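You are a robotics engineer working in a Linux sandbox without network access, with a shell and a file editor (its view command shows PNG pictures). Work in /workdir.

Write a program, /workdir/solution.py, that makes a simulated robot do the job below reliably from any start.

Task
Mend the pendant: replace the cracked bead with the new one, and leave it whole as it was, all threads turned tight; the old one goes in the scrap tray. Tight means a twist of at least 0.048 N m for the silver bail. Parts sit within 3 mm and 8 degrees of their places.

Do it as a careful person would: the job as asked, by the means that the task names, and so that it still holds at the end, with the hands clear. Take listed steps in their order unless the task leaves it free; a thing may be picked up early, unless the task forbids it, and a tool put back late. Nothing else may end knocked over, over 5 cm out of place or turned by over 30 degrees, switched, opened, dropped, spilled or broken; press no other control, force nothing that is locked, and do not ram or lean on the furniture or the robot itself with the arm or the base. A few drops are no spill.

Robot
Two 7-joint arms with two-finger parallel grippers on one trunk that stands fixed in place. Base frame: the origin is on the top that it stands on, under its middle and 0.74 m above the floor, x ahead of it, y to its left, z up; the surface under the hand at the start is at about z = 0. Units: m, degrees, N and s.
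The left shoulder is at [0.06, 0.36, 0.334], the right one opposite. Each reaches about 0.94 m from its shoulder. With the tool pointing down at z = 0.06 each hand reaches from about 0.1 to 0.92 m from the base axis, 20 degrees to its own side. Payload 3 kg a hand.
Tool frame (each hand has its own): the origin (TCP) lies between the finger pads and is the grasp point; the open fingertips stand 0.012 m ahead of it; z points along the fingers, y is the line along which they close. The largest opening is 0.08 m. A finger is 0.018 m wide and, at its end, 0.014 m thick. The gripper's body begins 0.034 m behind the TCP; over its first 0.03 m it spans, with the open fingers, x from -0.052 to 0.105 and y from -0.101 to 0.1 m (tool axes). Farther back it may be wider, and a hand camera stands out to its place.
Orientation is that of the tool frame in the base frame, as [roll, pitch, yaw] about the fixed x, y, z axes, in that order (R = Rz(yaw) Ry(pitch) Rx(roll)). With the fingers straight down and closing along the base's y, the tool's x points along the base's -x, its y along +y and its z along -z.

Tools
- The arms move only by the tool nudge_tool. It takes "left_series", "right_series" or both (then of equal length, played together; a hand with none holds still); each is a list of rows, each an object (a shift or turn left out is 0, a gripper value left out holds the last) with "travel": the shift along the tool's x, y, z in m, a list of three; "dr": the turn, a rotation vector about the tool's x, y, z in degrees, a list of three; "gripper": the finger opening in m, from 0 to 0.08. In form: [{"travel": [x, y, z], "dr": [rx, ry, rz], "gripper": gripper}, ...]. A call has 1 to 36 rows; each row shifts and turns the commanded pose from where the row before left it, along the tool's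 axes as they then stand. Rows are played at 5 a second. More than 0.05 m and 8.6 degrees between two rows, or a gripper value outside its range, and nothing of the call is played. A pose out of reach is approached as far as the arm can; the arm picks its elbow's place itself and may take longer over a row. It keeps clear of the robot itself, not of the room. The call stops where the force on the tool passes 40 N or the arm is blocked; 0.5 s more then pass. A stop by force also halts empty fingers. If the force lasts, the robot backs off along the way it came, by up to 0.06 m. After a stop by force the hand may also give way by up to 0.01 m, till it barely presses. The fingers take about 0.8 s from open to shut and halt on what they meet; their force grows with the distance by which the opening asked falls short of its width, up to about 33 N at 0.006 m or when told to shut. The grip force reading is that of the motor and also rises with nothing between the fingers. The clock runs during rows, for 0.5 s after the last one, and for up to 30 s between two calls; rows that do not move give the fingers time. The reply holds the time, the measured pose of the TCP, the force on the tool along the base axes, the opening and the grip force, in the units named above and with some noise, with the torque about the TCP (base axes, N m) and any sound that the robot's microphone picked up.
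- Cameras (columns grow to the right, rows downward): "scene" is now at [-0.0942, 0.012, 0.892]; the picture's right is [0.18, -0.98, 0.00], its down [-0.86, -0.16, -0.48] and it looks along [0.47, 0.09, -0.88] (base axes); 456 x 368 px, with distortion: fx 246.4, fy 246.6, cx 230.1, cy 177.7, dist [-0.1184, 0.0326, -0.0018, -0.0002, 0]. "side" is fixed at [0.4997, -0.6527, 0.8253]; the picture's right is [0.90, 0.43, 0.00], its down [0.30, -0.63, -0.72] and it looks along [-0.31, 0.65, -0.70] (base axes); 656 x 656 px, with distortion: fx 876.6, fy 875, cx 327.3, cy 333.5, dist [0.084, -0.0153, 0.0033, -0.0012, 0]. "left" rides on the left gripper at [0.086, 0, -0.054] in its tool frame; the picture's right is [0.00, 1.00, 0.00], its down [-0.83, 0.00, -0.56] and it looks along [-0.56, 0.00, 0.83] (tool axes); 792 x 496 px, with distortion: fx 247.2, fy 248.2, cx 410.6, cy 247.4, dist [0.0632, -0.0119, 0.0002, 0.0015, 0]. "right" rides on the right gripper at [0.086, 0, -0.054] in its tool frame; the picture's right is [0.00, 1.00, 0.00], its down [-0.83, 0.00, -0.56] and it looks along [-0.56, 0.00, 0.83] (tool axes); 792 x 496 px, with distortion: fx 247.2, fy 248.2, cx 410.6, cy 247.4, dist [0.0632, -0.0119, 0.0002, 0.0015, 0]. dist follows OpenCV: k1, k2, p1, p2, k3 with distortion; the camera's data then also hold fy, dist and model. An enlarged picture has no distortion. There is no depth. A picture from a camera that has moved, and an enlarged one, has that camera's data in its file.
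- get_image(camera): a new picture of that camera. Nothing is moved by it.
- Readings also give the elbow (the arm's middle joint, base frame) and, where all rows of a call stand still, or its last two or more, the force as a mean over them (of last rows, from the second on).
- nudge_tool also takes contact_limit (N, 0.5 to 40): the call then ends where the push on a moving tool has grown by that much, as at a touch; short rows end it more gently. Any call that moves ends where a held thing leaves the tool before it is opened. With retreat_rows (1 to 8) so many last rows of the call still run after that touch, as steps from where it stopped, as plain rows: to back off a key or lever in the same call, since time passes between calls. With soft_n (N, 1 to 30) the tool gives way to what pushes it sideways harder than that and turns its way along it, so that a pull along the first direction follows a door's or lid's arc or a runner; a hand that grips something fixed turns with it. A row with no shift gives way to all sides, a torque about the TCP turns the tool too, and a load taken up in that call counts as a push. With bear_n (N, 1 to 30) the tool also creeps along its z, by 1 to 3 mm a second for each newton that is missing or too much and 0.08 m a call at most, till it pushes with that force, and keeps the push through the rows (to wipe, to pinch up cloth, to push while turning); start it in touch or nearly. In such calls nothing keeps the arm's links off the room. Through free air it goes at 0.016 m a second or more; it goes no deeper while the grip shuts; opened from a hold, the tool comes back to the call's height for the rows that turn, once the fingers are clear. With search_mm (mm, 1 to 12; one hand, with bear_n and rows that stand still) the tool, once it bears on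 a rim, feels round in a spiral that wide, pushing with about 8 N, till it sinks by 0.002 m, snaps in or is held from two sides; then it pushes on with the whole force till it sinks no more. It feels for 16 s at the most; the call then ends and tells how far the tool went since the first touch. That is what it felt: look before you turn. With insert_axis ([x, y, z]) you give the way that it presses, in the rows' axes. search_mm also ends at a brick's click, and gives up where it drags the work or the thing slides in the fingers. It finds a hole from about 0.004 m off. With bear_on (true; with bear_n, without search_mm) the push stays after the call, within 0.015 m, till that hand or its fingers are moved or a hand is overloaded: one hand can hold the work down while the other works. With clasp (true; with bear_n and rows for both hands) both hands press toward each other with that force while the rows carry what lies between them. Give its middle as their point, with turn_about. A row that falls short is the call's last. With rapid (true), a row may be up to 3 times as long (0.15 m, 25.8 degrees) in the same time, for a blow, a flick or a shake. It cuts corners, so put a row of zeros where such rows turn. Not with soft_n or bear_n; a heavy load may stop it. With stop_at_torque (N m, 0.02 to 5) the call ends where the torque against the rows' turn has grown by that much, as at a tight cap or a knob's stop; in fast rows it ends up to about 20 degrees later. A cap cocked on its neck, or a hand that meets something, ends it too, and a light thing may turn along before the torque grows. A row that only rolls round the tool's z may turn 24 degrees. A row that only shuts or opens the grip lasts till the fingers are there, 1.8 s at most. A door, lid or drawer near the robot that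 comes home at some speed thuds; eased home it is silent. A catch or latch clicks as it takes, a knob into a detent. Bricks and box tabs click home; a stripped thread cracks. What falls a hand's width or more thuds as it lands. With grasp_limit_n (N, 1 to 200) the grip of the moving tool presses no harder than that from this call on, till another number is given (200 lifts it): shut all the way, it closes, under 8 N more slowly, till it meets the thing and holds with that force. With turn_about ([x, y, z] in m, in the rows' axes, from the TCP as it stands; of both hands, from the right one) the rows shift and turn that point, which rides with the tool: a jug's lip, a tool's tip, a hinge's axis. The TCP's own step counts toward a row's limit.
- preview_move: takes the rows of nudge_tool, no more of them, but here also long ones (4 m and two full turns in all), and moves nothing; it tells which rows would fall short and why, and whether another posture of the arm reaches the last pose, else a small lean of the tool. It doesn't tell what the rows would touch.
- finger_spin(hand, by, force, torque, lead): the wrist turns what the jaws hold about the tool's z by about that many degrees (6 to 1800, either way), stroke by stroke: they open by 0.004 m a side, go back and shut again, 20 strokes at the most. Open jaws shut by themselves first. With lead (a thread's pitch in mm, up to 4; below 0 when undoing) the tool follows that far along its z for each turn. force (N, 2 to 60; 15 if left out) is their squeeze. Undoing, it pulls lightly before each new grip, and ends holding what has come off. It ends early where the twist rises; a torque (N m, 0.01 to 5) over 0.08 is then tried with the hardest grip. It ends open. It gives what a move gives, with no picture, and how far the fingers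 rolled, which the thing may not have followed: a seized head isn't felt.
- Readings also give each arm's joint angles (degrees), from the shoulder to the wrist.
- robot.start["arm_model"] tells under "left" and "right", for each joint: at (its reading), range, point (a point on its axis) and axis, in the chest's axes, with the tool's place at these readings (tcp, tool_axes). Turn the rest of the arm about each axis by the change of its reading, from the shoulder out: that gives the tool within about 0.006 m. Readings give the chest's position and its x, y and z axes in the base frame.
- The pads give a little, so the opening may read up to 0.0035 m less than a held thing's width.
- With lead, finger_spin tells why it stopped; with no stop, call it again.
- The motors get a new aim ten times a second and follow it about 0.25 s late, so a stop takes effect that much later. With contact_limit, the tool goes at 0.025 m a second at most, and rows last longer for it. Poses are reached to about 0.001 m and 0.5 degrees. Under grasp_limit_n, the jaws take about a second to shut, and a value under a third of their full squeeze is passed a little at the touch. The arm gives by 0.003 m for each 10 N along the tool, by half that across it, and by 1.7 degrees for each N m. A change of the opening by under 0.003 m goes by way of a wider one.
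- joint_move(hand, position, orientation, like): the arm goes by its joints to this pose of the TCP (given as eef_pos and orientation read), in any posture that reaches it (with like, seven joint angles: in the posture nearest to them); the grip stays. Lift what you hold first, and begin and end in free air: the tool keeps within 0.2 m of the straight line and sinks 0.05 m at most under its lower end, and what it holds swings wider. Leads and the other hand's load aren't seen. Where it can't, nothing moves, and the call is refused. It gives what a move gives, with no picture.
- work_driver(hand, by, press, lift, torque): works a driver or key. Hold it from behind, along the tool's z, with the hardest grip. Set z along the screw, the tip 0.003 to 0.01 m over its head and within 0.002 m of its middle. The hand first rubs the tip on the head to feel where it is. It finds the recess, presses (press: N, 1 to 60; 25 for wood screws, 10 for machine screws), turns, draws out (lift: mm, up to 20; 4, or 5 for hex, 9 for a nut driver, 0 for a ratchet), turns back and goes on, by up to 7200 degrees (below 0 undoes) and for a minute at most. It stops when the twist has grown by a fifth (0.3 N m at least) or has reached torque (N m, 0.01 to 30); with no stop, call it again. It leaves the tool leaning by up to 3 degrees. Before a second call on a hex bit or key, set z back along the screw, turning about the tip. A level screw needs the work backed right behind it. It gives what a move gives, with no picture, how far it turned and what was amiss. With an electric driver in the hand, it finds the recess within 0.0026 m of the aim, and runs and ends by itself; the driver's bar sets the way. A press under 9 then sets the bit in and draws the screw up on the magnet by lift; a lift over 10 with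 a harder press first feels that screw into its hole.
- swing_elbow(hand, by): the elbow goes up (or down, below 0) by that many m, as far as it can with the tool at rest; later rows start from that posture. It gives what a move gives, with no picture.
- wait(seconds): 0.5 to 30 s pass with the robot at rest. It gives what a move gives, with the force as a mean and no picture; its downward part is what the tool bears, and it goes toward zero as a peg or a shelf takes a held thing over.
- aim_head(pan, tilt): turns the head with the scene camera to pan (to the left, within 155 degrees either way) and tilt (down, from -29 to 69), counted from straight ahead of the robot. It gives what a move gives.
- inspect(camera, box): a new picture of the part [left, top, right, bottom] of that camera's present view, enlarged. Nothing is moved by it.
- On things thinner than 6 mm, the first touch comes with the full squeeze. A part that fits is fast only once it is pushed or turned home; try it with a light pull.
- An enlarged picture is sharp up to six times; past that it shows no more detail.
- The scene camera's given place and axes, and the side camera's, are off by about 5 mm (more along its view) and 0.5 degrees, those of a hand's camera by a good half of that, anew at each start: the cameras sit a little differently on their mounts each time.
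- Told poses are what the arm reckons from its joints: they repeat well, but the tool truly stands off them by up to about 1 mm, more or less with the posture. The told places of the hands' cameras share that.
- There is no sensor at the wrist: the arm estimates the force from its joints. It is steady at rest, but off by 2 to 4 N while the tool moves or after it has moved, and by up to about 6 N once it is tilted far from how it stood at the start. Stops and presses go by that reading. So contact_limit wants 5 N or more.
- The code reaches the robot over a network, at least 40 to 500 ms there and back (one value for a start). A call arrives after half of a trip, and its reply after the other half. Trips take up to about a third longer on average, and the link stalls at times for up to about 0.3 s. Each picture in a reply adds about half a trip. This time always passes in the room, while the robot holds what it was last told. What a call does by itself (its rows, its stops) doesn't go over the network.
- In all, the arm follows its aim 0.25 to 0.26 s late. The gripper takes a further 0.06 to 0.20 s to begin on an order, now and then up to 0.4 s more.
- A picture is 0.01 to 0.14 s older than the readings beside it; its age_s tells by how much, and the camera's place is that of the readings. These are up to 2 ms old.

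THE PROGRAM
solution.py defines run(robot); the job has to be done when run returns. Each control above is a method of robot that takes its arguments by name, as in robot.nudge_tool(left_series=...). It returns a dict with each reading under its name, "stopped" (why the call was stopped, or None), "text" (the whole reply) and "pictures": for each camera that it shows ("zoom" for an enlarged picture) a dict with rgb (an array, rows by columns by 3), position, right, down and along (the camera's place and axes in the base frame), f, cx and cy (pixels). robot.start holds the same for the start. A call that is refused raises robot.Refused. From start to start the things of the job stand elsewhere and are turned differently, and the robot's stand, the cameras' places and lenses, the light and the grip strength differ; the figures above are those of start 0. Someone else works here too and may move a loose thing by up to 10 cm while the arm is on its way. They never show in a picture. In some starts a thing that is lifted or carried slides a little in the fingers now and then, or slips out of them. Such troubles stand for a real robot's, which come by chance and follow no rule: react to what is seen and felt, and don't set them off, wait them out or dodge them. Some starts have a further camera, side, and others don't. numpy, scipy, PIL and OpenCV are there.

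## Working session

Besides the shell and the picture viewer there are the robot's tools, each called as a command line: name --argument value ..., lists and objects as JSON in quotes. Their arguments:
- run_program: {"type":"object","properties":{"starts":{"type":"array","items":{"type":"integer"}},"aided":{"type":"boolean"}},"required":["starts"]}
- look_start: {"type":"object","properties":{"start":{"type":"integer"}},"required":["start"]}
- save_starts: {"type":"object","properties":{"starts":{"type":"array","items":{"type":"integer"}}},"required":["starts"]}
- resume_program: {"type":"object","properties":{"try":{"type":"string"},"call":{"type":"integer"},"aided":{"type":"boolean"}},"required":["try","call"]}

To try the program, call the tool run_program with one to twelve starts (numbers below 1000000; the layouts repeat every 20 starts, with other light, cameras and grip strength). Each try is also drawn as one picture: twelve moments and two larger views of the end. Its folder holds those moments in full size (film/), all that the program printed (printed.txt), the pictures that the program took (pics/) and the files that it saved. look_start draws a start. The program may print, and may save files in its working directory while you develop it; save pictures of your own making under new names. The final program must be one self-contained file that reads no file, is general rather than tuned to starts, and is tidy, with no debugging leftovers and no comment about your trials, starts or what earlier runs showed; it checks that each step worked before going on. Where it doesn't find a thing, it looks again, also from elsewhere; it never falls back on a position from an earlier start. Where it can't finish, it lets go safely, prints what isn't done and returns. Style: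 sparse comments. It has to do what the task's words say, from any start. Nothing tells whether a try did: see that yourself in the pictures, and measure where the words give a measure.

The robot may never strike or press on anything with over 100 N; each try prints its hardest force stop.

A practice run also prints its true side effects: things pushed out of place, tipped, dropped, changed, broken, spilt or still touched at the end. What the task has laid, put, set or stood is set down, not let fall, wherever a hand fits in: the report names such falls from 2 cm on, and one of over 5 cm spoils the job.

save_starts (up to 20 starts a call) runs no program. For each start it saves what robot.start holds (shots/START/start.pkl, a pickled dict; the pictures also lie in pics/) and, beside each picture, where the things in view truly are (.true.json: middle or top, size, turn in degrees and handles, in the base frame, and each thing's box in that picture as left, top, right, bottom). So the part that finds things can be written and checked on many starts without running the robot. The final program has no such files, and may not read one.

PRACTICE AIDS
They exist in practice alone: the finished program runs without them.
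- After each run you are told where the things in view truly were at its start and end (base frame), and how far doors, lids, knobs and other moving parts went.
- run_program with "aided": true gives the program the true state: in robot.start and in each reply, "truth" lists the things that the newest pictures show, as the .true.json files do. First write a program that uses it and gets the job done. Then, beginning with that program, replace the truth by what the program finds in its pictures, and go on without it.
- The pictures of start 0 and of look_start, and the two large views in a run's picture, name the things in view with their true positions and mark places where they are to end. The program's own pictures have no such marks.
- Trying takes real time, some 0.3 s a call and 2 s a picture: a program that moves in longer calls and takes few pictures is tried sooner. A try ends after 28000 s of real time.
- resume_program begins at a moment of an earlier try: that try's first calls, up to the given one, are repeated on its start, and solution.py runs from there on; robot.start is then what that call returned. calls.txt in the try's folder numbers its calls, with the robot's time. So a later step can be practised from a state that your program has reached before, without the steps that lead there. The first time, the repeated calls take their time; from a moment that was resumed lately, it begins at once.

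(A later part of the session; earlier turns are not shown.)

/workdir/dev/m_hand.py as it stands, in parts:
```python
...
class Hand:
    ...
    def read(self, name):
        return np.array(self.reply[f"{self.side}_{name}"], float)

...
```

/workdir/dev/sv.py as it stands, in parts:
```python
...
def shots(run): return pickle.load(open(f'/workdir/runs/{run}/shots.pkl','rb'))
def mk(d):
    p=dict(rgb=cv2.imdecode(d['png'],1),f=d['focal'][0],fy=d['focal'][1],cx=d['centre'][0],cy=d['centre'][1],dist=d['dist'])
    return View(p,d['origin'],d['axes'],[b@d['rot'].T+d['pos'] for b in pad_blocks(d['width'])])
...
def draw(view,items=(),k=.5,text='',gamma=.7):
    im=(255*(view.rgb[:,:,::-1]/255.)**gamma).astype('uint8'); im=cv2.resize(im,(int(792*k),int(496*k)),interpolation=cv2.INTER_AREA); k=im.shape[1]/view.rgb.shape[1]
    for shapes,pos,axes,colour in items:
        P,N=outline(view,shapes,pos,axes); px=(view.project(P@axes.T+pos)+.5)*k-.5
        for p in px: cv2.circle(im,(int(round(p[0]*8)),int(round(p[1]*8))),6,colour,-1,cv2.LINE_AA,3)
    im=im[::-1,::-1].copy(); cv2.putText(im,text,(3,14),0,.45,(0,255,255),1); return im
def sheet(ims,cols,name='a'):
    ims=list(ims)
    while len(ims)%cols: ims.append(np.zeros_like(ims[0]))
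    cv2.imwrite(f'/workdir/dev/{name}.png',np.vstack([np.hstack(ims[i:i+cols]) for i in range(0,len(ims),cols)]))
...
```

run_program --starts '[40,41,42,43,44,45,46,47,48,50,51,53]' --aided true

```text
start 40: the program ran to its end; ended at 552 s after 230 calls; force stops 0; side effects: none; picture: runs/030_start40/film.png
truly, at the start (base frame, m): white bead middle [0.21, -0.02, 0.065], turned -90.0 degrees; purple bead middle [0.21, -0.02, 0.076], turned -90.0 degrees; new bead middle [0.169, -0.175, 0.016], turned 171.0 degrees; amber bead middle [0.21, -0.02, 0.105], turned -90.0 degrees; black bead middle [0.21, -0.02, 0.117], turned -90.0 degrees; pink bead middle [0.21, -0.02, 0.128], turned -90.0 degrees; silver bail middle [0.21, -0.02, 0.145], turned -90.0 degrees; cracked bead middle [0.21, -0.02, 0.091], turned -90.0 degrees; scrap tray top [0.225, 0.12, 0.012], turned 90.0 degrees; pendant leaflet middle [0.507, -0.018, 0.133], turned -88.0 degrees; purple cloth middle [0.377, -0.473, 0.0], its own corners [[0.249, -0.343, 0.001], [0.245, -0.592, 0.001], [0.497, -0.599, 0.001], [0.501, -0.35, 0.002]], 100% lying open
truly, at the end (base frame, m): white bead middle [0.21, -0.02, 0.065], turned -90.0 degrees; purple bead middle [0.21, -0.02, 0.076], turned -90.0 degrees; new bead middle [0.21, -0.019, 0.091], turned 174.0 degrees; amber bead middle [0.21, -0.02, 0.105], turned -88.0 degrees; black bead middle [0.21, -0.02, 0.117], turned -157.0 degrees; pink bead middle [0.104, 0.06, 0.015], turned -154.0 degrees; silver bail middle [0.234, -0.136, 0.019], turned -50.0 degrees; cracked bead middle [0.231, 0.116, 0.02], turned -121.0 degrees; scrap tray top [0.225, 0.12, 0.012], turned 90.0 degrees
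amber bead: the left hand stopped: the held thing left the tool (INJECTED)
pink bead: the left hand stopped: the held thing left the tool (INJECTED)
pink bead: there is no room to take the pink bead
pink bead: there is no room to take the pink bead
pink bead: there is no room to take the pink bead
pink bead: there is no room to take the pink bead
pink bead: there is no room to take the pink bead
pink bead: there is no room to take the pink bead
Not done: the pink bead could not be brought to its place. The bail is loose. The pink bead is loose. The black bead is pin. The amber bead is pin. The cracked bead is tray. The new bead is pin.
sim 551.6

start 41: the program ran to its end; ended at 7 s after 6 calls; force stops 0; side effects: none; picture: runs/030_start41/film.png
truly, at the start (base frame, m): white bead middle [0.21, 0.08, 0.065], turned -90.0 degrees; purple bead middle [0.21, 0.08, 0.076], turned -90.0 degrees; new bead middle [0.313, 0.039, 0.008], turned -154.0 degrees; amber bead middle [0.21, 0.08, 0.105], turned -90.0 degrees; black bead middle [0.21, 0.08, 0.117], turned -90.0 degrees; pink bead middle [0.21, 0.08, 0.128], turned -90.0 degrees; silver bail middle [0.21, 0.08, 0.145], turned -90.0 degrees; cracked bead middle [0.21, 0.08, 0.091], turned -90.0 degrees; scrap tray top [0.225, 0.22, 0.012], turned 90.0 degrees; pendant leaflet middle [0.492, 0.013, 0.133], turned -95.0 degrees
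truly, at the end (base frame, m): white bead middle [0.21, 0.08, 0.065], turned -90.0 degrees; purple bead middle [0.21, 0.08, 0.076], turned -90.0 degrees; new bead middle [0.313, 0.039, 0.008], turned -154.0 degrees; amber bead middle [0.21, 0.08, 0.105], turned -90.0 degrees; black bead middle [0.21, 0.08, 0.117], turned -90.0 degrees; pink bead middle [0.21, 0.08, 0.128], turned -90.0 degrees; silver bail middle [0.21, 0.08, 0.145], turned -90.0 degrees; cracked bead middle [0.21, 0.08, 0.091], turned -90.0 degrees; scrap tray top [0.225, 0.22, 0.012], turned 90.0 degrees; pendant leaflet middle [0.492, 0.013, 0.133], turned -95.0 degrees; pendant vice middle [0.21, 0.08, 0.074], turned -90.0 degrees; scrap tray middle [0.225, 0.22, 0.017], turned -90.0 degrees; blue work board middle [0.19, 0.08, 0.004], turned -90.0 degrees
Not done: the left hand fell short. The bail is tight. The pink bead is pin. The black bead is pin. The amber bead is pin. The cracked bead is pin. The new bead is lost.
the left hand fell short
sim 7.0

start 42: the program crashed; ended at 270 s after 109 calls; force stops 0; side effects: none; picture: runs/030_start42/film.png
truly, at the start (base frame, m): purple bead middle [0.21, -0.07, 0.076], turned -90.0 degrees; new bead middle [0.243, -0.232, 0.016], turned 60.0 degrees; amber bead middle [0.21, -0.07, 0.105], turned -90.0 degrees; black bead middle [0.21, -0.07, 0.117], turned -90.0 degrees; pink bead middle [0.21, -0.07, 0.128], turned -90.0 degrees; silver bail middle [0.21, -0.07, 0.145], turned -90.0 degrees; cracked bead middle [0.21, -0.07, 0.091], turned -90.0 degrees; scrap tray top [0.225, 0.07, 0.012], turned 90.0 degrees; pendant leaflet middle [0.495, 0.064, 0.133], turned -91.0 degrees; purple cloth middle [0.377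, -0.523, 0.0], its own corners [[0.249, -0.393, 0.001], [0.245, -0.642, 0.001], [0.497, -0.649, 0.001], [0.501, -0.4, 0.002]], 100% lying open
truly, at the end (base frame, m): purple bead middle [0.21, -0.07, 0.076], turned -90.0 degrees; new bead middle [0.243, -0.232, 0.016], turned 60.0 degrees; amber bead middle [0.21, -0.07, 0.105], turned -90.0 degrees; black bead middle [0.208, -0.071, 0.14], turned -86.0 degrees; pink bead middle [0.146, 0.03, 0.013], turned -97.0 degrees; silver bail middle [0.265, -0.165, 0.019], turned -53.0 degrees; cracked bead middle [0.21, -0.07, 0.091], turned -90.0 degrees; scrap tray top [0.225, 0.07, 0.012], turned 90.0 degrees; pendant vice middle [0.21, -0.07, 0.074], turned -90.0 degrees; pendant leaflet middle [0.495, 0.064, 0.133], turned -91.0 degrees; blue work board middle [0.19, -0.07, 0.004], turned -90.0 degrees; scrap tray middle [0.225, 0.07, 0.017], turned -90.0 degrees
ine 1321, in experiment
    _run(robot)
    ~~~~^^^^^^^
  File "solution.py", line 1180, in run
    job.mend()
    ~~~~~~~~^^
  File "solution.py", line 1152, in mend
    self.bring(part, "loose")
    ~~~~~~~~~~^^^^^^^^^^^^^^^
  File "solution.py", line 1130, in bring
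    self.step(part, goal)
    ~~~~~~~~~^^^^^^^^^^^^
  File "solution.py", line 1225, in g
    r = f(*a, **k)
  File "solution.py", line 1090, in step
    self.locate(part)
    ~~~~~~~~~~~^^^^^^
  File "solution.py", line 802, in locate
    self.find(part)
    ~~~~~~~~~^^^^^^
  File "solution.py", line 745, in find
    if not self.seek(part, self.survey()) and not any(self.seek(part, view) for view in self.overviews()):
                                                  ~~~^^^^^^^^^^^^^^^^^^^^^^^^^^^^^^^^^^^^^^^^^^^^^^^^^^^^
  File "solution.py", line 745, in <genexpr>
    if not self.seek(part, self.survey()) and not any(self.seek(part, view) for view in self.overviews()):
                                                      ~~~~~~~~~^^^^^^^^^^^^
  File "solution.py", line 739, in seek
    if self.measure(part, np.r_[spot, height], 0.007):
       ~~~~~~~~~~~~^^^^^^^^^^^^^^^^^^^^^^^^^^^^^^^^^^
  File "solution.py", line 1225, in g
    r = f(*a, **k)
  File "solution.py", line 696, in measure
    fits.append(fit_level([view], part.shapes, pos, axes, spread, turn=0.2 * (len(stands) > 1)))
                ~~~~~~~~~^^^^^^^^^^^^^^^^^^^^^^^^^^^^^^^^^^^^^^^^^^^^^^^^^^^^^^^^^^^^^^^^^^^^^^
  File "solution.py", line 1225, in g
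    r = f(*a, **k)
  File "solution.py", line 600, in fit_level
    pos, _ = search(views, shapes, pos, axes, grid((spread, spread, rise), step), step)
             ~~~~~~^^^^^^^^^^^^^^^^^^^^^^^^^^^^^^^^^^^^^^^^^^^^^^^^^^^^^^^^^^^^^^^^^^^^
  File "solution.py", line 239, in search
    total += saturate(view.edges(pixels, normals, blur)).mean(1)
                      ~~~~~~~~~~^^^^^^^^^^^^^^^^^^^^^^^
  File "solution.py", line 179, in edges
    gx, gy = (sample(g, pixels) for g in self.slopes[blur])
    ^^^^^^
  File "solution.py", line 179, in <genexpr>
    gx, gy = (sample(g, pixels) for g in self.slopes[blur])
              ~~~~~~^^^^^^^^^^^
  File "solution.py", line 192, in sample
    return cv2.remap(image, pixels.astype(np.float32), None, cv2.INTER_LINEAR)
           ~~~~~~~~~^^^^^^^^^^^^^^^^^^^^^^^^^^^^^^^^^^^^^^^^^^^^^^^^^^^^^^^^^^
cv2.error: OpenCV(4.12.0) /io/opencv/modules/imgproc/src/imgwarp.cpp:1703: error: (-215:Assertion failed) !_map1.empty() in function 'remap'

start 43: the program crashed; ended at 267 s after 105 calls; force stops 0; side effects: none; picture: runs/030_start43/film.png
truly, at the start (base frame, m): white bead middle [0.21, -0.02, 0.065], turned -90.0 degrees; purple bead middle [0.21, -0.02, 0.076], turned -90.0 degrees; new bead middle [0.124, -0.068, 0.016], turned 159.0 degrees; amber bead middle [0.21, -0.02, 0.105], turned -90.0 degrees; black bead middle [0.21, -0.02, 0.117], turned -90.0 degrees; pink bead middle [0.21, -0.02, 0.128], turned -90.0 degrees; silver bail middle [0.21, -0.02, 0.145], turned -90.0 degrees; cracked bead middle [0.21, -0.02, 0.091], turned -90.0 degrees; scrap tray top [0.225, 0.12, 0.012], turned 90.0 degrees; pendant leaflet middle [0.506, -0.036, 0.133], turned -71.0 degrees
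truly, at the end (base frame, m): white bead middle [0.21, -0.02, 0.065], turned -90.0 degrees; purple bead middle [0.21, -0.02, 0.076], turned -90.0 degrees; new bead middle [0.124, -0.068, 0.016], turned 159.0 degrees; amber bead middle [0.21, -0.02, 0.105], turned -90.0 degrees; black bead middle [0.21, -0.023, 0.14], turned -91.0 degrees; pink bead middle [0.19, -0.12, 0.013], turned -127.0 degrees; silver bail middle [0.251, -0.135, 0.019], turned -44.0 degrees; cracked bead middle [0.21, -0.02, 0.091], turned -90.0 degrees; scrap tray top [0.225, 0.12, 0.012], turned 90.0 degrees; pendant leaflet middle [0.506, -0.036, 0.133], turned -71.0 degrees; pendant vice middle [0.21, -0.02, 0.074], turned -90.0 degrees; blue work board middle [0.19, -0.02, 0.004], turned -90.0 degrees; scrap tray middle [0.225, 0.12, 0.017], turned -90.0 degrees
ine 1321, in experiment
    _run(robot)
    ~~~~^^^^^^^
  File "solution.py", line 1180, in run
    job.mend()
    ~~~~~~~~^^
  File "solution.py", line 1152, in mend
    self.bring(part, "loose")
    ~~~~~~~~~~^^^^^^^^^^^^^^^
  File "solution.py", line 1130, in bring
    self.step(part, goal)
    ~~~~~~~~~^^^^^^^^^^^^
  File "solution.py", line 1225, in g
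    r = f(*a, **k)
  File "solution.py", line 1090, in step
    self.locate(part)
    ~~~~~~~~~~~^^^^^^
  File "solution.py", line 802, in locate
    self.find(part)
    ~~~~~~~~~^^^^^^
  File "solution.py", line 745, in find
    if not self.seek(part, self.survey()) and not any(self.seek(part, view) for view in self.overviews()):
                                                  ~~~^^^^^^^^^^^^^^^^^^^^^^^^^^^^^^^^^^^^^^^^^^^^^^^^^^^^
  File "solution.py", line 745, in <genexpr>
    if not self.seek(part, self.survey()) and not any(self.seek(part, view) for view in self.overviews()):
                                                      ~~~~~~~~~^^^^^^^^^^^^
  File "solution.py", line 739, in seek
    if self.measure(part, np.r_[spot, height], 0.007):
       ~~~~~~~~~~~~^^^^^^^^^^^^^^^^^^^^^^^^^^^^^^^^^^
  File "solution.py", line 1225, in g
    r = f(*a, **k)
  File "solution.py", line 696, in measure
    fits.append(fit_level([view], part.shapes, pos, axes, spread, turn=0.2 * (len(stands) > 1)))
                ~~~~~~~~~^^^^^^^^^^^^^^^^^^^^^^^^^^^^^^^^^^^^^^^^^^^^^^^^^^^^^^^^^^^^^^^^^^^^^^
  File "solution.py", line 1225, in g
    r = f(*a, **k)
  File "solution.py", line 600, in fit_level
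    pos, _ = search(views, shapes, pos, axes, grid((spread, spread, rise), step), step)
             ~~~~~~^^^^^^^^^^^^^^^^^^^^^^^^^^^^^^^^^^^^^^^^^^^^^^^^^^^^^^^^^^^^^^^^^^^^
  File "solution.py", line 239, in search
    total += saturate(view.edges(pixels, normals, blur)).mean(1)
                      ~~~~~~~~~~^^^^^^^^^^^^^^^^^^^^^^^
  File "solution.py", line 179, in edges
    gx, gy = (sample(g, pixels) for g in self.slopes[blur])
    ^^^^^^
  File "solution.py", line 179, in <genexpr>
    gx, gy = (sample(g, pixels) for g in self.slopes[blur])
              ~~~~~~^^^^^^^^^^^
  File "solution.py", line 192, in sample
    return cv2.remap(image, pixels.astype(np.float32), None, cv2.INTER_LINEAR)
           ~~~~~~~~~^^^^^^^^^^^^^^^^^^^^^^^^^^^^^^^^^^^^^^^^^^^^^^^^^^^^^^^^^^
cv2.error: OpenCV(4.12.0) /io/opencv/modules/imgproc/src/imgwarp.cpp:1703: error: (-215:Assertion failed) !_map1.empty() in function 'remap'

start 44: the program ran to its end; ended at 861 s after 537 calls; force stops 0; side effects: none; picture: runs/030_start44/film.png
truly, at the start (base frame, m): white bead middle [0.21, -0.02, 0.065], turned -90.0 degrees; purple bead middle [0.21, -0.02, 0.076], turned -90.0 degrees; new bead middle [0.113, -0.012, 0.016], turned 138.0 degrees; amber bead middle [0.21, -0.02, 0.105], turned -90.0 degrees; black bead middle [0.21, -0.02, 0.117], turned -90.0 degrees; pink bead middle [0.21, -0.02, 0.128], turned -90.0 degrees; silver bail middle [0.21, -0.02, 0.145], turned -90.0 degrees; cracked bead middle [0.21, -0.02, 0.091], turned -90.0 degrees; scrap tray top [0.298, -0.145, 0.011], turned 102.0 degrees; pendant leaflet middle [0.512, -0.021, 0.133], turned -80.0 degrees
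truly, at the end (base frame, m): white bead middle [0.21, -0.019, 0.065], turned -90.0 degrees; purple bead middle [0.21, -0.019, 0.076], turned -90.0 degrees; new bead middle [0.21, -0.019, 0.091], turned -6.0 degrees; amber bead middle [0.209, -0.019, 0.105], turned -88.0 degrees; black bead middle [0.21, -0.019, 0.117], turned -89.0 degrees; pink bead middle [0.21, -0.02, 0.128], turned -73.0 degrees; silver bail middle [0.371, 0.015, 0.006], turned 9.0 degrees; cracked bead middle [0.31, -0.15, 0.017], turned -111.0 degrees; scrap tray top [0.298, -0.145, 0.011], turned 102.0 degrees; pendant leaflet middle [0.512, -0.021, 0.133], turned -80.0 degrees
new bead: there is no room to take the new bead
new bead: the left hand stopped: the held thing left the tool (INJECTED)
pink bead: the left hand stopped: the held thing left the tool (INJECTED)
bail: the left hand stopped: the held thing left the tool (INJECTED)
bail: the bail was not found
bail: the bail was not found
bail: the bail was not found
bail: the bail was not found
bail: the bail was not found
bail: the bail was not found
Not done: the bail could not be brought to its place. The bail is lost. The pink bead is pin. The black bead is pin. The amber bead is pin. The cracked bead is tray. The new bead is pin.
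sim 861.1

start 45: the program ran to its end; ended at 952 s after 440 calls; force stops 0; side effects: none; picture: runs/030_start45/film.png
truly, at the start (base frame, m): purple bead middle [0.21, -0.02, 0.076], turned -90.0 degrees; new bead middle [0.164, -0.212, 0.016], turned -7.0 degrees; amber bead middle [0.21, -0.02, 0.105], turned -90.0 degrees; black bead middle [0.21, -0.02, 0.117], turned -90.0 degrees; pink bead middle [0.21, -0.02, 0.128], turned -90.0 degrees; silver bail middle [0.21, -0.02, 0.145], turned -90.0 degrees; cracked bead middle [0.21, -0.02, 0.091], turned -90.0 degrees; scrap tray top [0.225, 0.12, 0.012], turned 90.0 degrees; pendant leaflet middle [0.496, -0.109, 0.133], turned -82.0 degrees; purple cloth middle [0.377, -0.474, 0.0], its own corners [[0.249, -0.343, 0.001], [0.244, -0.592, 0.001], [0.497, -0.599, 0.001], [0.501, -0.35, 0.002]], 100% lying open
truly, at the end (base frame, m): purple bead middle [0.21, -0.02, 0.076], turned -90.0 degrees; new bead middle [0.21, -0.02, 0.091], turned 91.0 degrees; amber bead middle [0.21, -0.019, 0.105], turned -87.0 degrees; black bead middle [0.21, -0.019, 0.117], turned -87.0 degrees; pink bead middle [0.141, -0.075, 0.014], turned 169.0 degrees; silver bail middle [0.235, -0.136, 0.019], turned -51.0 degrees; cracked bead middle [0.229, 0.118, 0.02], turned -120.0 degrees; scrap tray top [0.225, 0.12, 0.012], turned 90.0 degrees; pendant leaflet middle [0.496, -0.109, 0.133], turned -82.0 degrees
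amber bead: the left hand stopped: the held thing left the tool (INJECTED)
pink bead: the left hand stopped: the held thing left the tool (INJECTED)
Not done: the pink bead could not be brought to its place. The bail is loose. The pink bead is loose. The black bead is pin. The amber bead is pin. The cracked bead is tray. The new bead is pin.
sim 952.2

start 46: the program ran to its end; ended at 7 s after 6 calls; force stops 0; side effects: none; picture: runs/030_start46/film.png
truly, at the start (base frame, m): purple bead middle [0.21, 0.08, 0.076], turned -90.0 degrees; new bead middle [0.176, -0.133, 0.008], turned -124.0 degrees; amber bead middle [0.21, 0.08, 0.105], turned -90.0 degrees; black bead middle [0.21, 0.08, 0.117], turned -90.0 degrees; pink bead middle [0.21, 0.08, 0.128], turned -90.0 degrees; silver bail middle [0.21, 0.08, 0.145], turned -90.0 degrees; cracked bead middle [0.21, 0.08, 0.091], turned -90.0 degrees; scrap tray top [0.225, 0.22, 0.012], turned 90.0 degrees; pendant leaflet middle [0.512, 0.005, 0.133], turned -83.0 degrees
truly, at the end (base frame, m): purple bead middle [0.21, 0.08, 0.076], turned -90.0 degrees; new bead middle [0.176, -0.133, 0.008], turned -124.0 degrees; amber bead middle [0.21, 0.08, 0.105], turned -90.0 degrees; black bead middle [0.21, 0.08, 0.117], turned -90.0 degrees; pink bead middle [0.21, 0.08, 0.128], turned -90.0 degrees; silver bail middle [0.21, 0.08, 0.145], turned -90.0 degrees; cracked bead middle [0.21, 0.08, 0.091], turned -90.0 degrees; scrap tray top [0.225, 0.22, 0.012], turned 90.0 degrees; pendant leaflet middle [0.512, 0.005, 0.133], turned -83.0 degrees; pendant vice middle [0.21, 0.08, 0.074], turned -90.0 degrees; scrap tray middle [0.225, 0.22, 0.017], turned -90.0 degrees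; blue work board middle [0.19, 0.08, 0.004], turned -90.0 degrees
Not done: the left hand fell short. The bail is tight. The pink bead is pin. The black bead is pin. The amber bead is pin. The cracked bead is pin. The new bead is lost.
the left hand fell short
sim 7.1

start 47: the program ran to its end; ended at 789 s after 482 calls; force stops 0; side effects: none; picture: runs/030_start47/film.png
truly, at the start (base frame, m): purple bead middle [0.21, -0.02, 0.076], turned -90.0 degrees; new bead middle [0.127, -0.083, 0.016], turned 21.0 degrees; amber bead middle [0.21, -0.02, 0.105], turned -90.0 degrees; black bead middle [0.21, -0.02, 0.117], turned -90.0 degrees; pink bead middle [0.21, -0.02, 0.128], turned -90.0 degrees; silver bail middle [0.21, -0.02, 0.145], turned -90.0 degrees; cracked bead middle [0.21, -0.02, 0.091], turned -90.0 degrees; scrap tray top [0.294, -0.126, 0.011], turned 97.0 degrees; pendant leaflet middle [0.509, 0.084, 0.133], turned -107.0 degrees; purple cloth middle [0.377, -0.473, 0.0], its own corners [[0.249, -0.343, 0.001], [0.245, -0.592, 0.001], [0.497, -0.599, 0.001], [0.501, -0.35, 0.002]], 100% lying open
truly, at the end (base frame, m): purple bead middle [0.21, -0.019, 0.076], turned -90.0 degrees; new bead middle [0.21, -0.02, 0.091], turned -28.0 degrees; amber bead middle [0.21, -0.019, 0.105], turned -87.0 degrees; black bead middle [0.21, -0.019, 0.117], turned -88.0 degrees; pink bead middle [0.209, -0.019, 0.128], turned 90.0 degrees; silver bail middle [0.355, 0.093, 0.007], turned -166.0 degrees; cracked bead middle [0.306, -0.131, 0.017], turned -109.0 degrees; scrap tray top [0.295, -0.126, 0.011], turned 97.0 degrees; pendant leaflet middle [0.509, 0.084, 0.133], turned -107.0 degrees
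pink bead: the left hand stopped: the held thing left the tool (INJECTED)
new bead: the left hand stopped: the held thing left the tool (INJECTED)
pink bead: the left hand stopped: the held thing left the tool (INJECTED)
bail: the left hand stopped: the held thing left the tool (INJECTED)
bail: the bail was not found
bail: the bail was not found
bail: the bail was not found
bail: the bail was not found
bail: the bail was not found
bail: the bail was not found
Not done: the bail could not be brought to its place. The bail is lost. The pink bead is pin. The black bead is pin. The amber bead is pin. The cracked bead is tray. The new bead is pin.
sim 788.9

start 48: the program crashed; ended at 7 s after 5 calls; force stops 1, the hardest at 40 N; side effects: none; picture: runs/030_start48/film.png
truly, at the start (base frame, m): purple bead middle [0.21, 0.08, 0.076], turned -90.0 degrees; new bead middle [0.282, -0.036, 0.016], turned 92.0 degrees; amber bead middle [0.21, 0.08, 0.105], turned -90.0 degrees; black bead middle [0.21, 0.08, 0.117], turned -90.0 degrees; pink bead middle [0.21, 0.08, 0.128], turned -90.0 degrees; silver bail middle [0.21, 0.08, 0.145], turned -90.0 degrees; cracked bead middle [0.21, 0.08, 0.091], turned -90.0 degrees; scrap tray top [0.225, 0.22, 0.012], turned 90.0 degrees; pendant leaflet middle [0.479, 0.083, 0.133], turned -107.0 degrees; scrap tray middle [0.225, 0.22, 0.017], turned -90.0 degrees
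truly, at the end (base frame, m): purple bead middle [0.21, 0.08, 0.076], turned -90.0 degrees; new bead middle [0.282, -0.036, 0.016], turned 92.0 degrees; amber bead middle [0.21, 0.08, 0.105], turned -90.0 degrees; black bead middle [0.21, 0.08, 0.117], turned -90.0 degrees; pink bead middle [0.21, 0.08, 0.128], turned -90.0 degrees; silver bail middle [0.21, 0.08, 0.145], turned -90.0 degrees; cracked bead middle [0.21, 0.08, 0.091], turned -90.0 degrees; scrap tray top [0.225, 0.22, 0.012], turned 90.0 degrees; pendant leaflet middle [0.479, 0.083, 0.133], turned -107.0 degrees; pendant vice middle [0.21, 0.08, 0.074], turned -90.0 degrees; scrap tray middle [0.225, 0.22, 0.017], turned -90.0 degrees
Not done: the left hand stopped in row 6 (right hand): the force on the tool passed its limit at 40 N (the readings are from after the stop); the commanded pose is now the measured one. The bail is tight. The pink bead is pin. The black bead is pin. The amber bead is pin. The cracked bead is pin. The new bead is lost.
sim 6.5
Traceback (most recent call last):
  File "solution.py", line 1270, in run
    try: (globals().get('experiment') or _run)(Spy(robot))
         ~~~~~~~~~~~~~~~~~~~~~~~~~~~~~~~~~~~~~^^^^^^^^^^^^
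  File "solution.py", line 1321, in experiment
    _run(robot)
    ~~~~^^^^^^^
  File "solution.py", line 1184, in run
    job.leave()
    ~~~~~~~~~^^
  File "solution.py", line 1171, in leave
    self.hand.grip(max(self.hand.width, 0.03))
    ~~~~~~~~~~~~~~^^^^^^^^^^^^^^^^^^^^^^^^^^^^
  File "solution.py", line 525, in grip
    self.play([{"gripper": opening}, {}, {}], grasp_limit_n=force)
    ~~~~~~~~~^^^^^^^^^^^^^^^^^^^^^^^^^^^^^^^^^^^^^^^^^^^^^^^^^^^^^
  File "solution.py", line 1309, in play
    return _play(self, rows, **o)
  File "solution.py", line 452, in play
    self.reply = self.robot.nudge_tool(**{f"{self.side}_series": rows[i:i + 36]}, **options)
                 ~~~~~~~~~~~~~~~~~~~~~^^^^^^^^^^^^^^^^^^^^^^^^^^^^^^^^^^^^^^^^^^^^^^^^^^^^^^
  File "solution.py", line 1201, in call
    r = f(**k); self._see(r)
Refused: 0.0801 is not a number from 0 to 0.08

start 50: the program ran to its end; ended at 7 s after 6 calls; force stops 0; side effects: none; picture: runs/030_start50/film.png
truly, at the start (base frame, m): white bead middle [0.21, 0.08, 0.065], turned -90.0 degrees; purple bead middle [0.21, 0.08, 0.076], turned -90.0 degrees; new bead middle [0.149, -0.115, 0.016], turned 45.0 degrees; amber bead middle [0.21, 0.08, 0.105], turned -90.0 degrees; black bead middle [0.21, 0.08, 0.117], turned -90.0 degrees; pink bead middle [0.21, 0.08, 0.128], turned -90.0 degrees; silver bail middle [0.21, 0.08, 0.145], turned -90.0 degrees; cracked bead middle [0.21, 0.08, 0.091], turned -90.0 degrees; scrap tray top [0.225, 0.22, 0.012], turned 90.0 degrees; pendant leaflet middle [0.495, 0.21, 0.133], turned -100.0 degrees; scrap tray middle [0.225, 0.22, 0.017], turned -90.0 degrees
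truly, at the end (base frame, m): white bead middle [0.21, 0.08, 0.065], turned -90.0 degrees; purple bead middle [0.21, 0.08, 0.076], turned -90.0 degrees; new bead middle [0.149, -0.115, 0.016], turned 45.0 degrees; amber bead middle [0.21, 0.08, 0.105], turned -90.0 degrees; black bead middle [0.21, 0.08, 0.117], turned -90.0 degrees; pink bead middle [0.21, 0.08, 0.128], turned -90.0 degrees; silver bail middle [0.21, 0.08, 0.145], turned -90.0 degrees; cracked bead middle [0.21, 0.08, 0.091], turned -90.0 degrees; scrap tray top [0.225, 0.22, 0.012], turned 90.0 degrees; pendant leaflet middle [0.495, 0.21, 0.133], turned -100.0 degrees; pendant vice middle [0.21, 0.08, 0.074], turned -90.0 degrees; scrap tray middle [0.225, 0.22, 0.017], turned -90.0 degrees; blue work board middle [0.19, 0.08, 0.004], turned -90.0 degrees
Not done: the left hand fell short. The bail is tight. The pink bead is pin. The black bead is pin. The amber bead is pin. The cracked bead is pin. The new bead is lost.
the left hand fell short
sim 6.6

start 51: the program ran to its end; ended at 466 s after 196 calls; force stops 0; side effects: none; picture: runs/030_start51/film.png
truly, at the start (base frame, m): white bead middle [0.21, -0.02, 0.065], turned -90.0 degrees; purple bead middle [0.21, -0.02, 0.076], turned -90.0 degrees; new bead middle [0.304, -0.11, 0.008], turned 65.0 degrees; amber bead middle [0.21, -0.02, 0.105], turned -90.0 degrees; black bead middle [0.21, -0.02, 0.117], turned -90.0 degrees; pink bead middle [0.21, -0.02, 0.128], turned -90.0 degrees; silver bail middle [0.21, -0.02, 0.145], turned -90.0 degrees; cracked bead middle [0.21, -0.02, 0.091], turned -90.0 degrees; scrap tray top [0.225, 0.12, 0.012], turned 90.0 degrees; pendant leaflet middle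 [0.482, -0.027, 0.133], turned -103.0 degrees; scrap tray middle [0.225, 0.12, 0.017], turned -90.0 degrees
truly, at the end (base frame, m): white bead middle [0.21, -0.02, 0.065], turned -90.0 degrees; purple bead middle [0.21, -0.02, 0.076], turned -90.0 degrees; new bead middle [0.21, -0.02, 0.091], turned 93.0 degrees; amber bead middle [0.209, -0.02, 0.105], turned -92.0 degrees; black bead middle [0.179, 0.023, 0.015], turned -178.0 degrees; pink bead middle [0.265, 0.045, 0.013], turned -90.0 degrees; silver bail middle [0.145, 0.105, 0.019], turned 161.0 degrees; cracked bead middle [0.231, 0.126, 0.02], turned -59.0 degrees; scrap tray top [0.225, 0.12, 0.012], turned 90.0 degrees; pendant leaflet middle [0.482, -0.027, 0.133], turned -103.0 degrees
black bead: the right hand stopped: the held thing left the tool (INJECTED)
black bead: there is no room to take the black bead
black bead: there is no room to take the black bead
black bead: there is no room to take the black bead
black bead: there is no room to take the black bead
black bead: there is no room to take the black bead
black bead: there is no room to take the black bead
Not done: the black bead could not be brought to its place. The bail is loose. The pink bead is loose. The black bead is loose. The amber bead is pin. The cracked bead is tray. The new bead is pin.
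sim 465.7

start 53: the program ran to its end; ended at 887 s after 490 calls; force stops 0; side effects: none; picture: runs/030_start53/film.png
truly, at the start (base frame, m): white bead middle [0.21, -0.07, 0.065], turned -90.0 degrees; purple bead middle [0.21, -0.07, 0.076], turned -90.0 degrees; new bead middle [0.288, -0.056, 0.016], turned 30.0 degrees; amber bead middle [0.21, -0.07, 0.105], turned -90.0 degrees; black bead middle [0.21, -0.07, 0.117], turned -90.0 degrees; pink bead middle [0.21, -0.07, 0.128], turned -90.0 degrees; silver bail middle [0.21, -0.07, 0.145], turned -90.0 degrees; cracked bead middle [0.21, -0.07, 0.091], turned -90.0 degrees; scrap tray top [0.221, -0.249, 0.012], turned 7.0 degrees; pendant leaflet middle [0.519, -0.076, 0.133], turned -102.0 degrees; purple cloth middle [0.377, -0.523, 0.0], its own corners [[0.249, -0.393, 0.001], [0.245, -0.642, 0.001], [0.497, -0.649, 0.001], [0.501, -0.4, 0.002]], 100% lying open; pendant vice middle [0.21, -0.07, 0.074], turned -90.0 degrees
truly, at the end (base frame, m): white bead middle [0.21, -0.07, 0.065], turned -90.0 degrees; purple bead middle [0.21, -0.07, 0.076], turned -90.0 degrees; new bead middle [0.21, -0.07, 0.091], turned 39.0 degrees; amber bead middle [0.21, -0.07, 0.105], turned -53.0 degrees; black bead middle [0.21, -0.07, 0.117], turned -14.0 degrees; pink bead middle [0.21, -0.07, 0.128], turned -90.0 degrees; silver bail middle [0.341, -0.055, 0.006], turned 22.0 degrees; cracked bead middle [0.225, -0.248, 0.02], turned -66.0 degrees; scrap tray top [0.221, -0.249, 0.012], turned 7.0 degrees; pendant leaflet middle [0.519, -0.076, 0.133], turned -102.0 degrees
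amber bead: the left hand stopped: the held thing left the tool (INJECTED)
amber bead: the left hand stopped: the held thing left the tool (INJECTED)
black bead: the left hand stopped: the held thing left the tool (INJECTED)
bail: the left hand stopped: the held thing left the tool (INJECTED)
bail: the bail was not found
bail: the bail was not found
bail: the bail was not found
bail: the bail was not found
bail: the bail was not found
bail: the bail was not found
Not done: the bail could not be brought to its place. The bail is lost. The pink bead is pin. The black bead is pin. The amber bead is pin. The cracked bead is tray. The new bead is pin.
sim 886.8
```

```bash
cd /workdir; cut -c1-200 runs/030_start48/log.txt | tail -4;  cut -c1-200 runs/030_start41/log.txt | tail -4; grep -h "WIDE\|joint_move" runs/030*/log.txt | cut -c1-170 | awk '{k=$2" "$3" "$7" "$8" "$9; if(!(k in s)){s[k]=1;print}}' | head -20; for s in 42 43; do grep -A5 "DROP black" runs/030_start$s/log.txt | cut -c1-200; done
cd dev; cat > t20.py <<'E'
exec(open('sv.py').read())
ims=[]
for run in ('030_start42','030_start43'):
    S=[d for d in shots(run) if d['tag'].startswith('black bead|lost')][:3]
    for d in S: ims.append(draw(mk(d),k=.6,text=f"{run} {d['t']} {d['truth']['black bead']['centre']} tilt {d['truth']['black bead']['tilt']}"))
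sheet(ims,3)
E
python t20.py
```

```text
   0.0 calibrate left True [ 0.0846 -0.0031 -0.0500]
   6.5 nudge_tool {} [0.4636, 0.1377, 0.3749] [0.7, -1.8, 1.6] w 0.0801 rolled None | stopped in row 6 (right hand): the force on the tool passed its limit at 40 N (the reading
   6.5 PRINT Not done: the left hand stopped in row 6 (right hand): the force on the tool passed its limit at 40 N (the readings are from after the stop); the commanded pose is now the measured one. T
   6.5 END; cpu 1 wall 9
   0.0 calibrate left True [ 0.0880  0.0017 -0.0574]
   4.2 PRINT Not done: the left hand fell short. The bail is tight. The pink bead is pin. The black bead is pin. The amber bead is pin. The cracked bead is pin. The new bead is lost.
   7.0 PRINT the left hand fell short
   7.0 END; cpu 1 wall 10
 388.3 joint_move {'hand': 'left', 'position': [0.4195, 0.0517, 0.3595], 'like': [40.615729144725286, 0.0, 0.0, 129.4, 0.0, 66.0, 40.81572914472529], 'orientation': [180.
 494.3 WIDE ELBOW left [0.2141, 0.481, 0.5949] [0.4205, 0.0499, 0.3599] [-60.8, 40.8, 114.3]
 499.4 joint_move {'hand': 'left', 'position': [0.4205, 0.0499, 0.3599], 'like': [40.701925800454894, 0.0, 0.0, 126.8, 0.0, 76.5, 40.8019258004549], 'orientation': [179.7
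 790.7 joint_move {'hand': 'left', 'position': [0.4205, 0.0496, 0.3603], 'like': [40.72931801643745, 0.0, 0.0, 128.7, 0.0, 66.7, 40.7289689493465], 'orientation': [179.8,
 388.0 joint_move {'hand': 'left', 'position': [0.4203, 0.0488, 0.361], 'like': [40.817981908439755, 0.0, 0.0, 128.1, 0.0, 68.9, 40.91658562518949], 'orientation': [179.6
 640.3 joint_move {'hand': 'left', 'position': [0.4208, 0.05, 0.3605], 'like': [40.669230141594745, 0.0, 0.0, 128.4, 0.0, 67.7, 40.369230141594734], 'orientation': [-180.
 763.2 joint_move {'hand': 'left', 'position': [0.419, 0.0505, 0.3587], 'like': [40.765183727527344, 0.0, 0.0, 129.5, 0.0, 65.8, 40.86500919451353], 'orientation': [-179.
 799.1 joint_move {'hand': 'left', 'position': [0.4196, 0.0508, 0.3595], 'like': [40.690401539747555, 0.0, 0.0, 129.1, 0.0, 66.3, 40.99040153974758], 'orientation': [180.
 226.6 DROP black bead [ 0.1273 -0.1008  0.1888]
 226.6 PRINT black bead: the left hand stopped: the held thing left the tool (INJECTED)
 230.4 STEP black bead lost -> loose
 232.8 survey board [ 0.1900 -0.0690] [0.1995 0.1005] tray [0.2260 0.0712] pin [ 0.2102 -0.0701  0.1402] leaf [0.4045 0.0653]
 232.8   measure black bead False fit [ 0.1608 -0.0694  0.0338] score 0.25 moved [-3.1, -1.1, -0.0] n=19 up [1.0, 0.02, 0.0] [] true [0.208, -0.071, 0.14] tilt 38 yaw -86.0 ring 0.0
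 232.8   measure black bead False fit [ 0.1699 -0.0387  0.0338] score 0.24 moved [0.3, 6.9, 0.0] n=19 up [0.79, -0.61, 0.0] [] true [0.208, -0.071, 0.14] tilt 38 yaw -86.0 ring 0.0
 222.5 DROP black bead [ 0.2428 -0.1131  0.1890]
 222.5 PRINT black bead: the left hand stopped: the held thing left the tool (INJECTED)
 226.4 STEP black bead lost -> loose
 228.8 survey board [ 0.1907 -0.0195] [0.0997 0.1995] tray [0.2267 0.1207] pin [ 0.2096 -0.0194  0.1399] leaf [ 0.4195 -0.0682]
 228.8   measure black bead False fit [ 0.1609 -0.0182  0.0338] score 0.24 moved [-3.1, 3.0, -0.0] n=19 up [1.0, -0.0, 0.0] [] true [0.21, -0.023, 0.14] tilt 41 yaw -91.0 ring 0.0
 228.8   measure black bead False fit [0.1716 0.0116 0.0338] score 0.26 moved [0.5, 7.2, -0.0] n=19 up [0.78, -0.62, 0.0] [] true [0.21, -0.023, 0.14] tilt 41 yaw -91.0 ring 0.0
```

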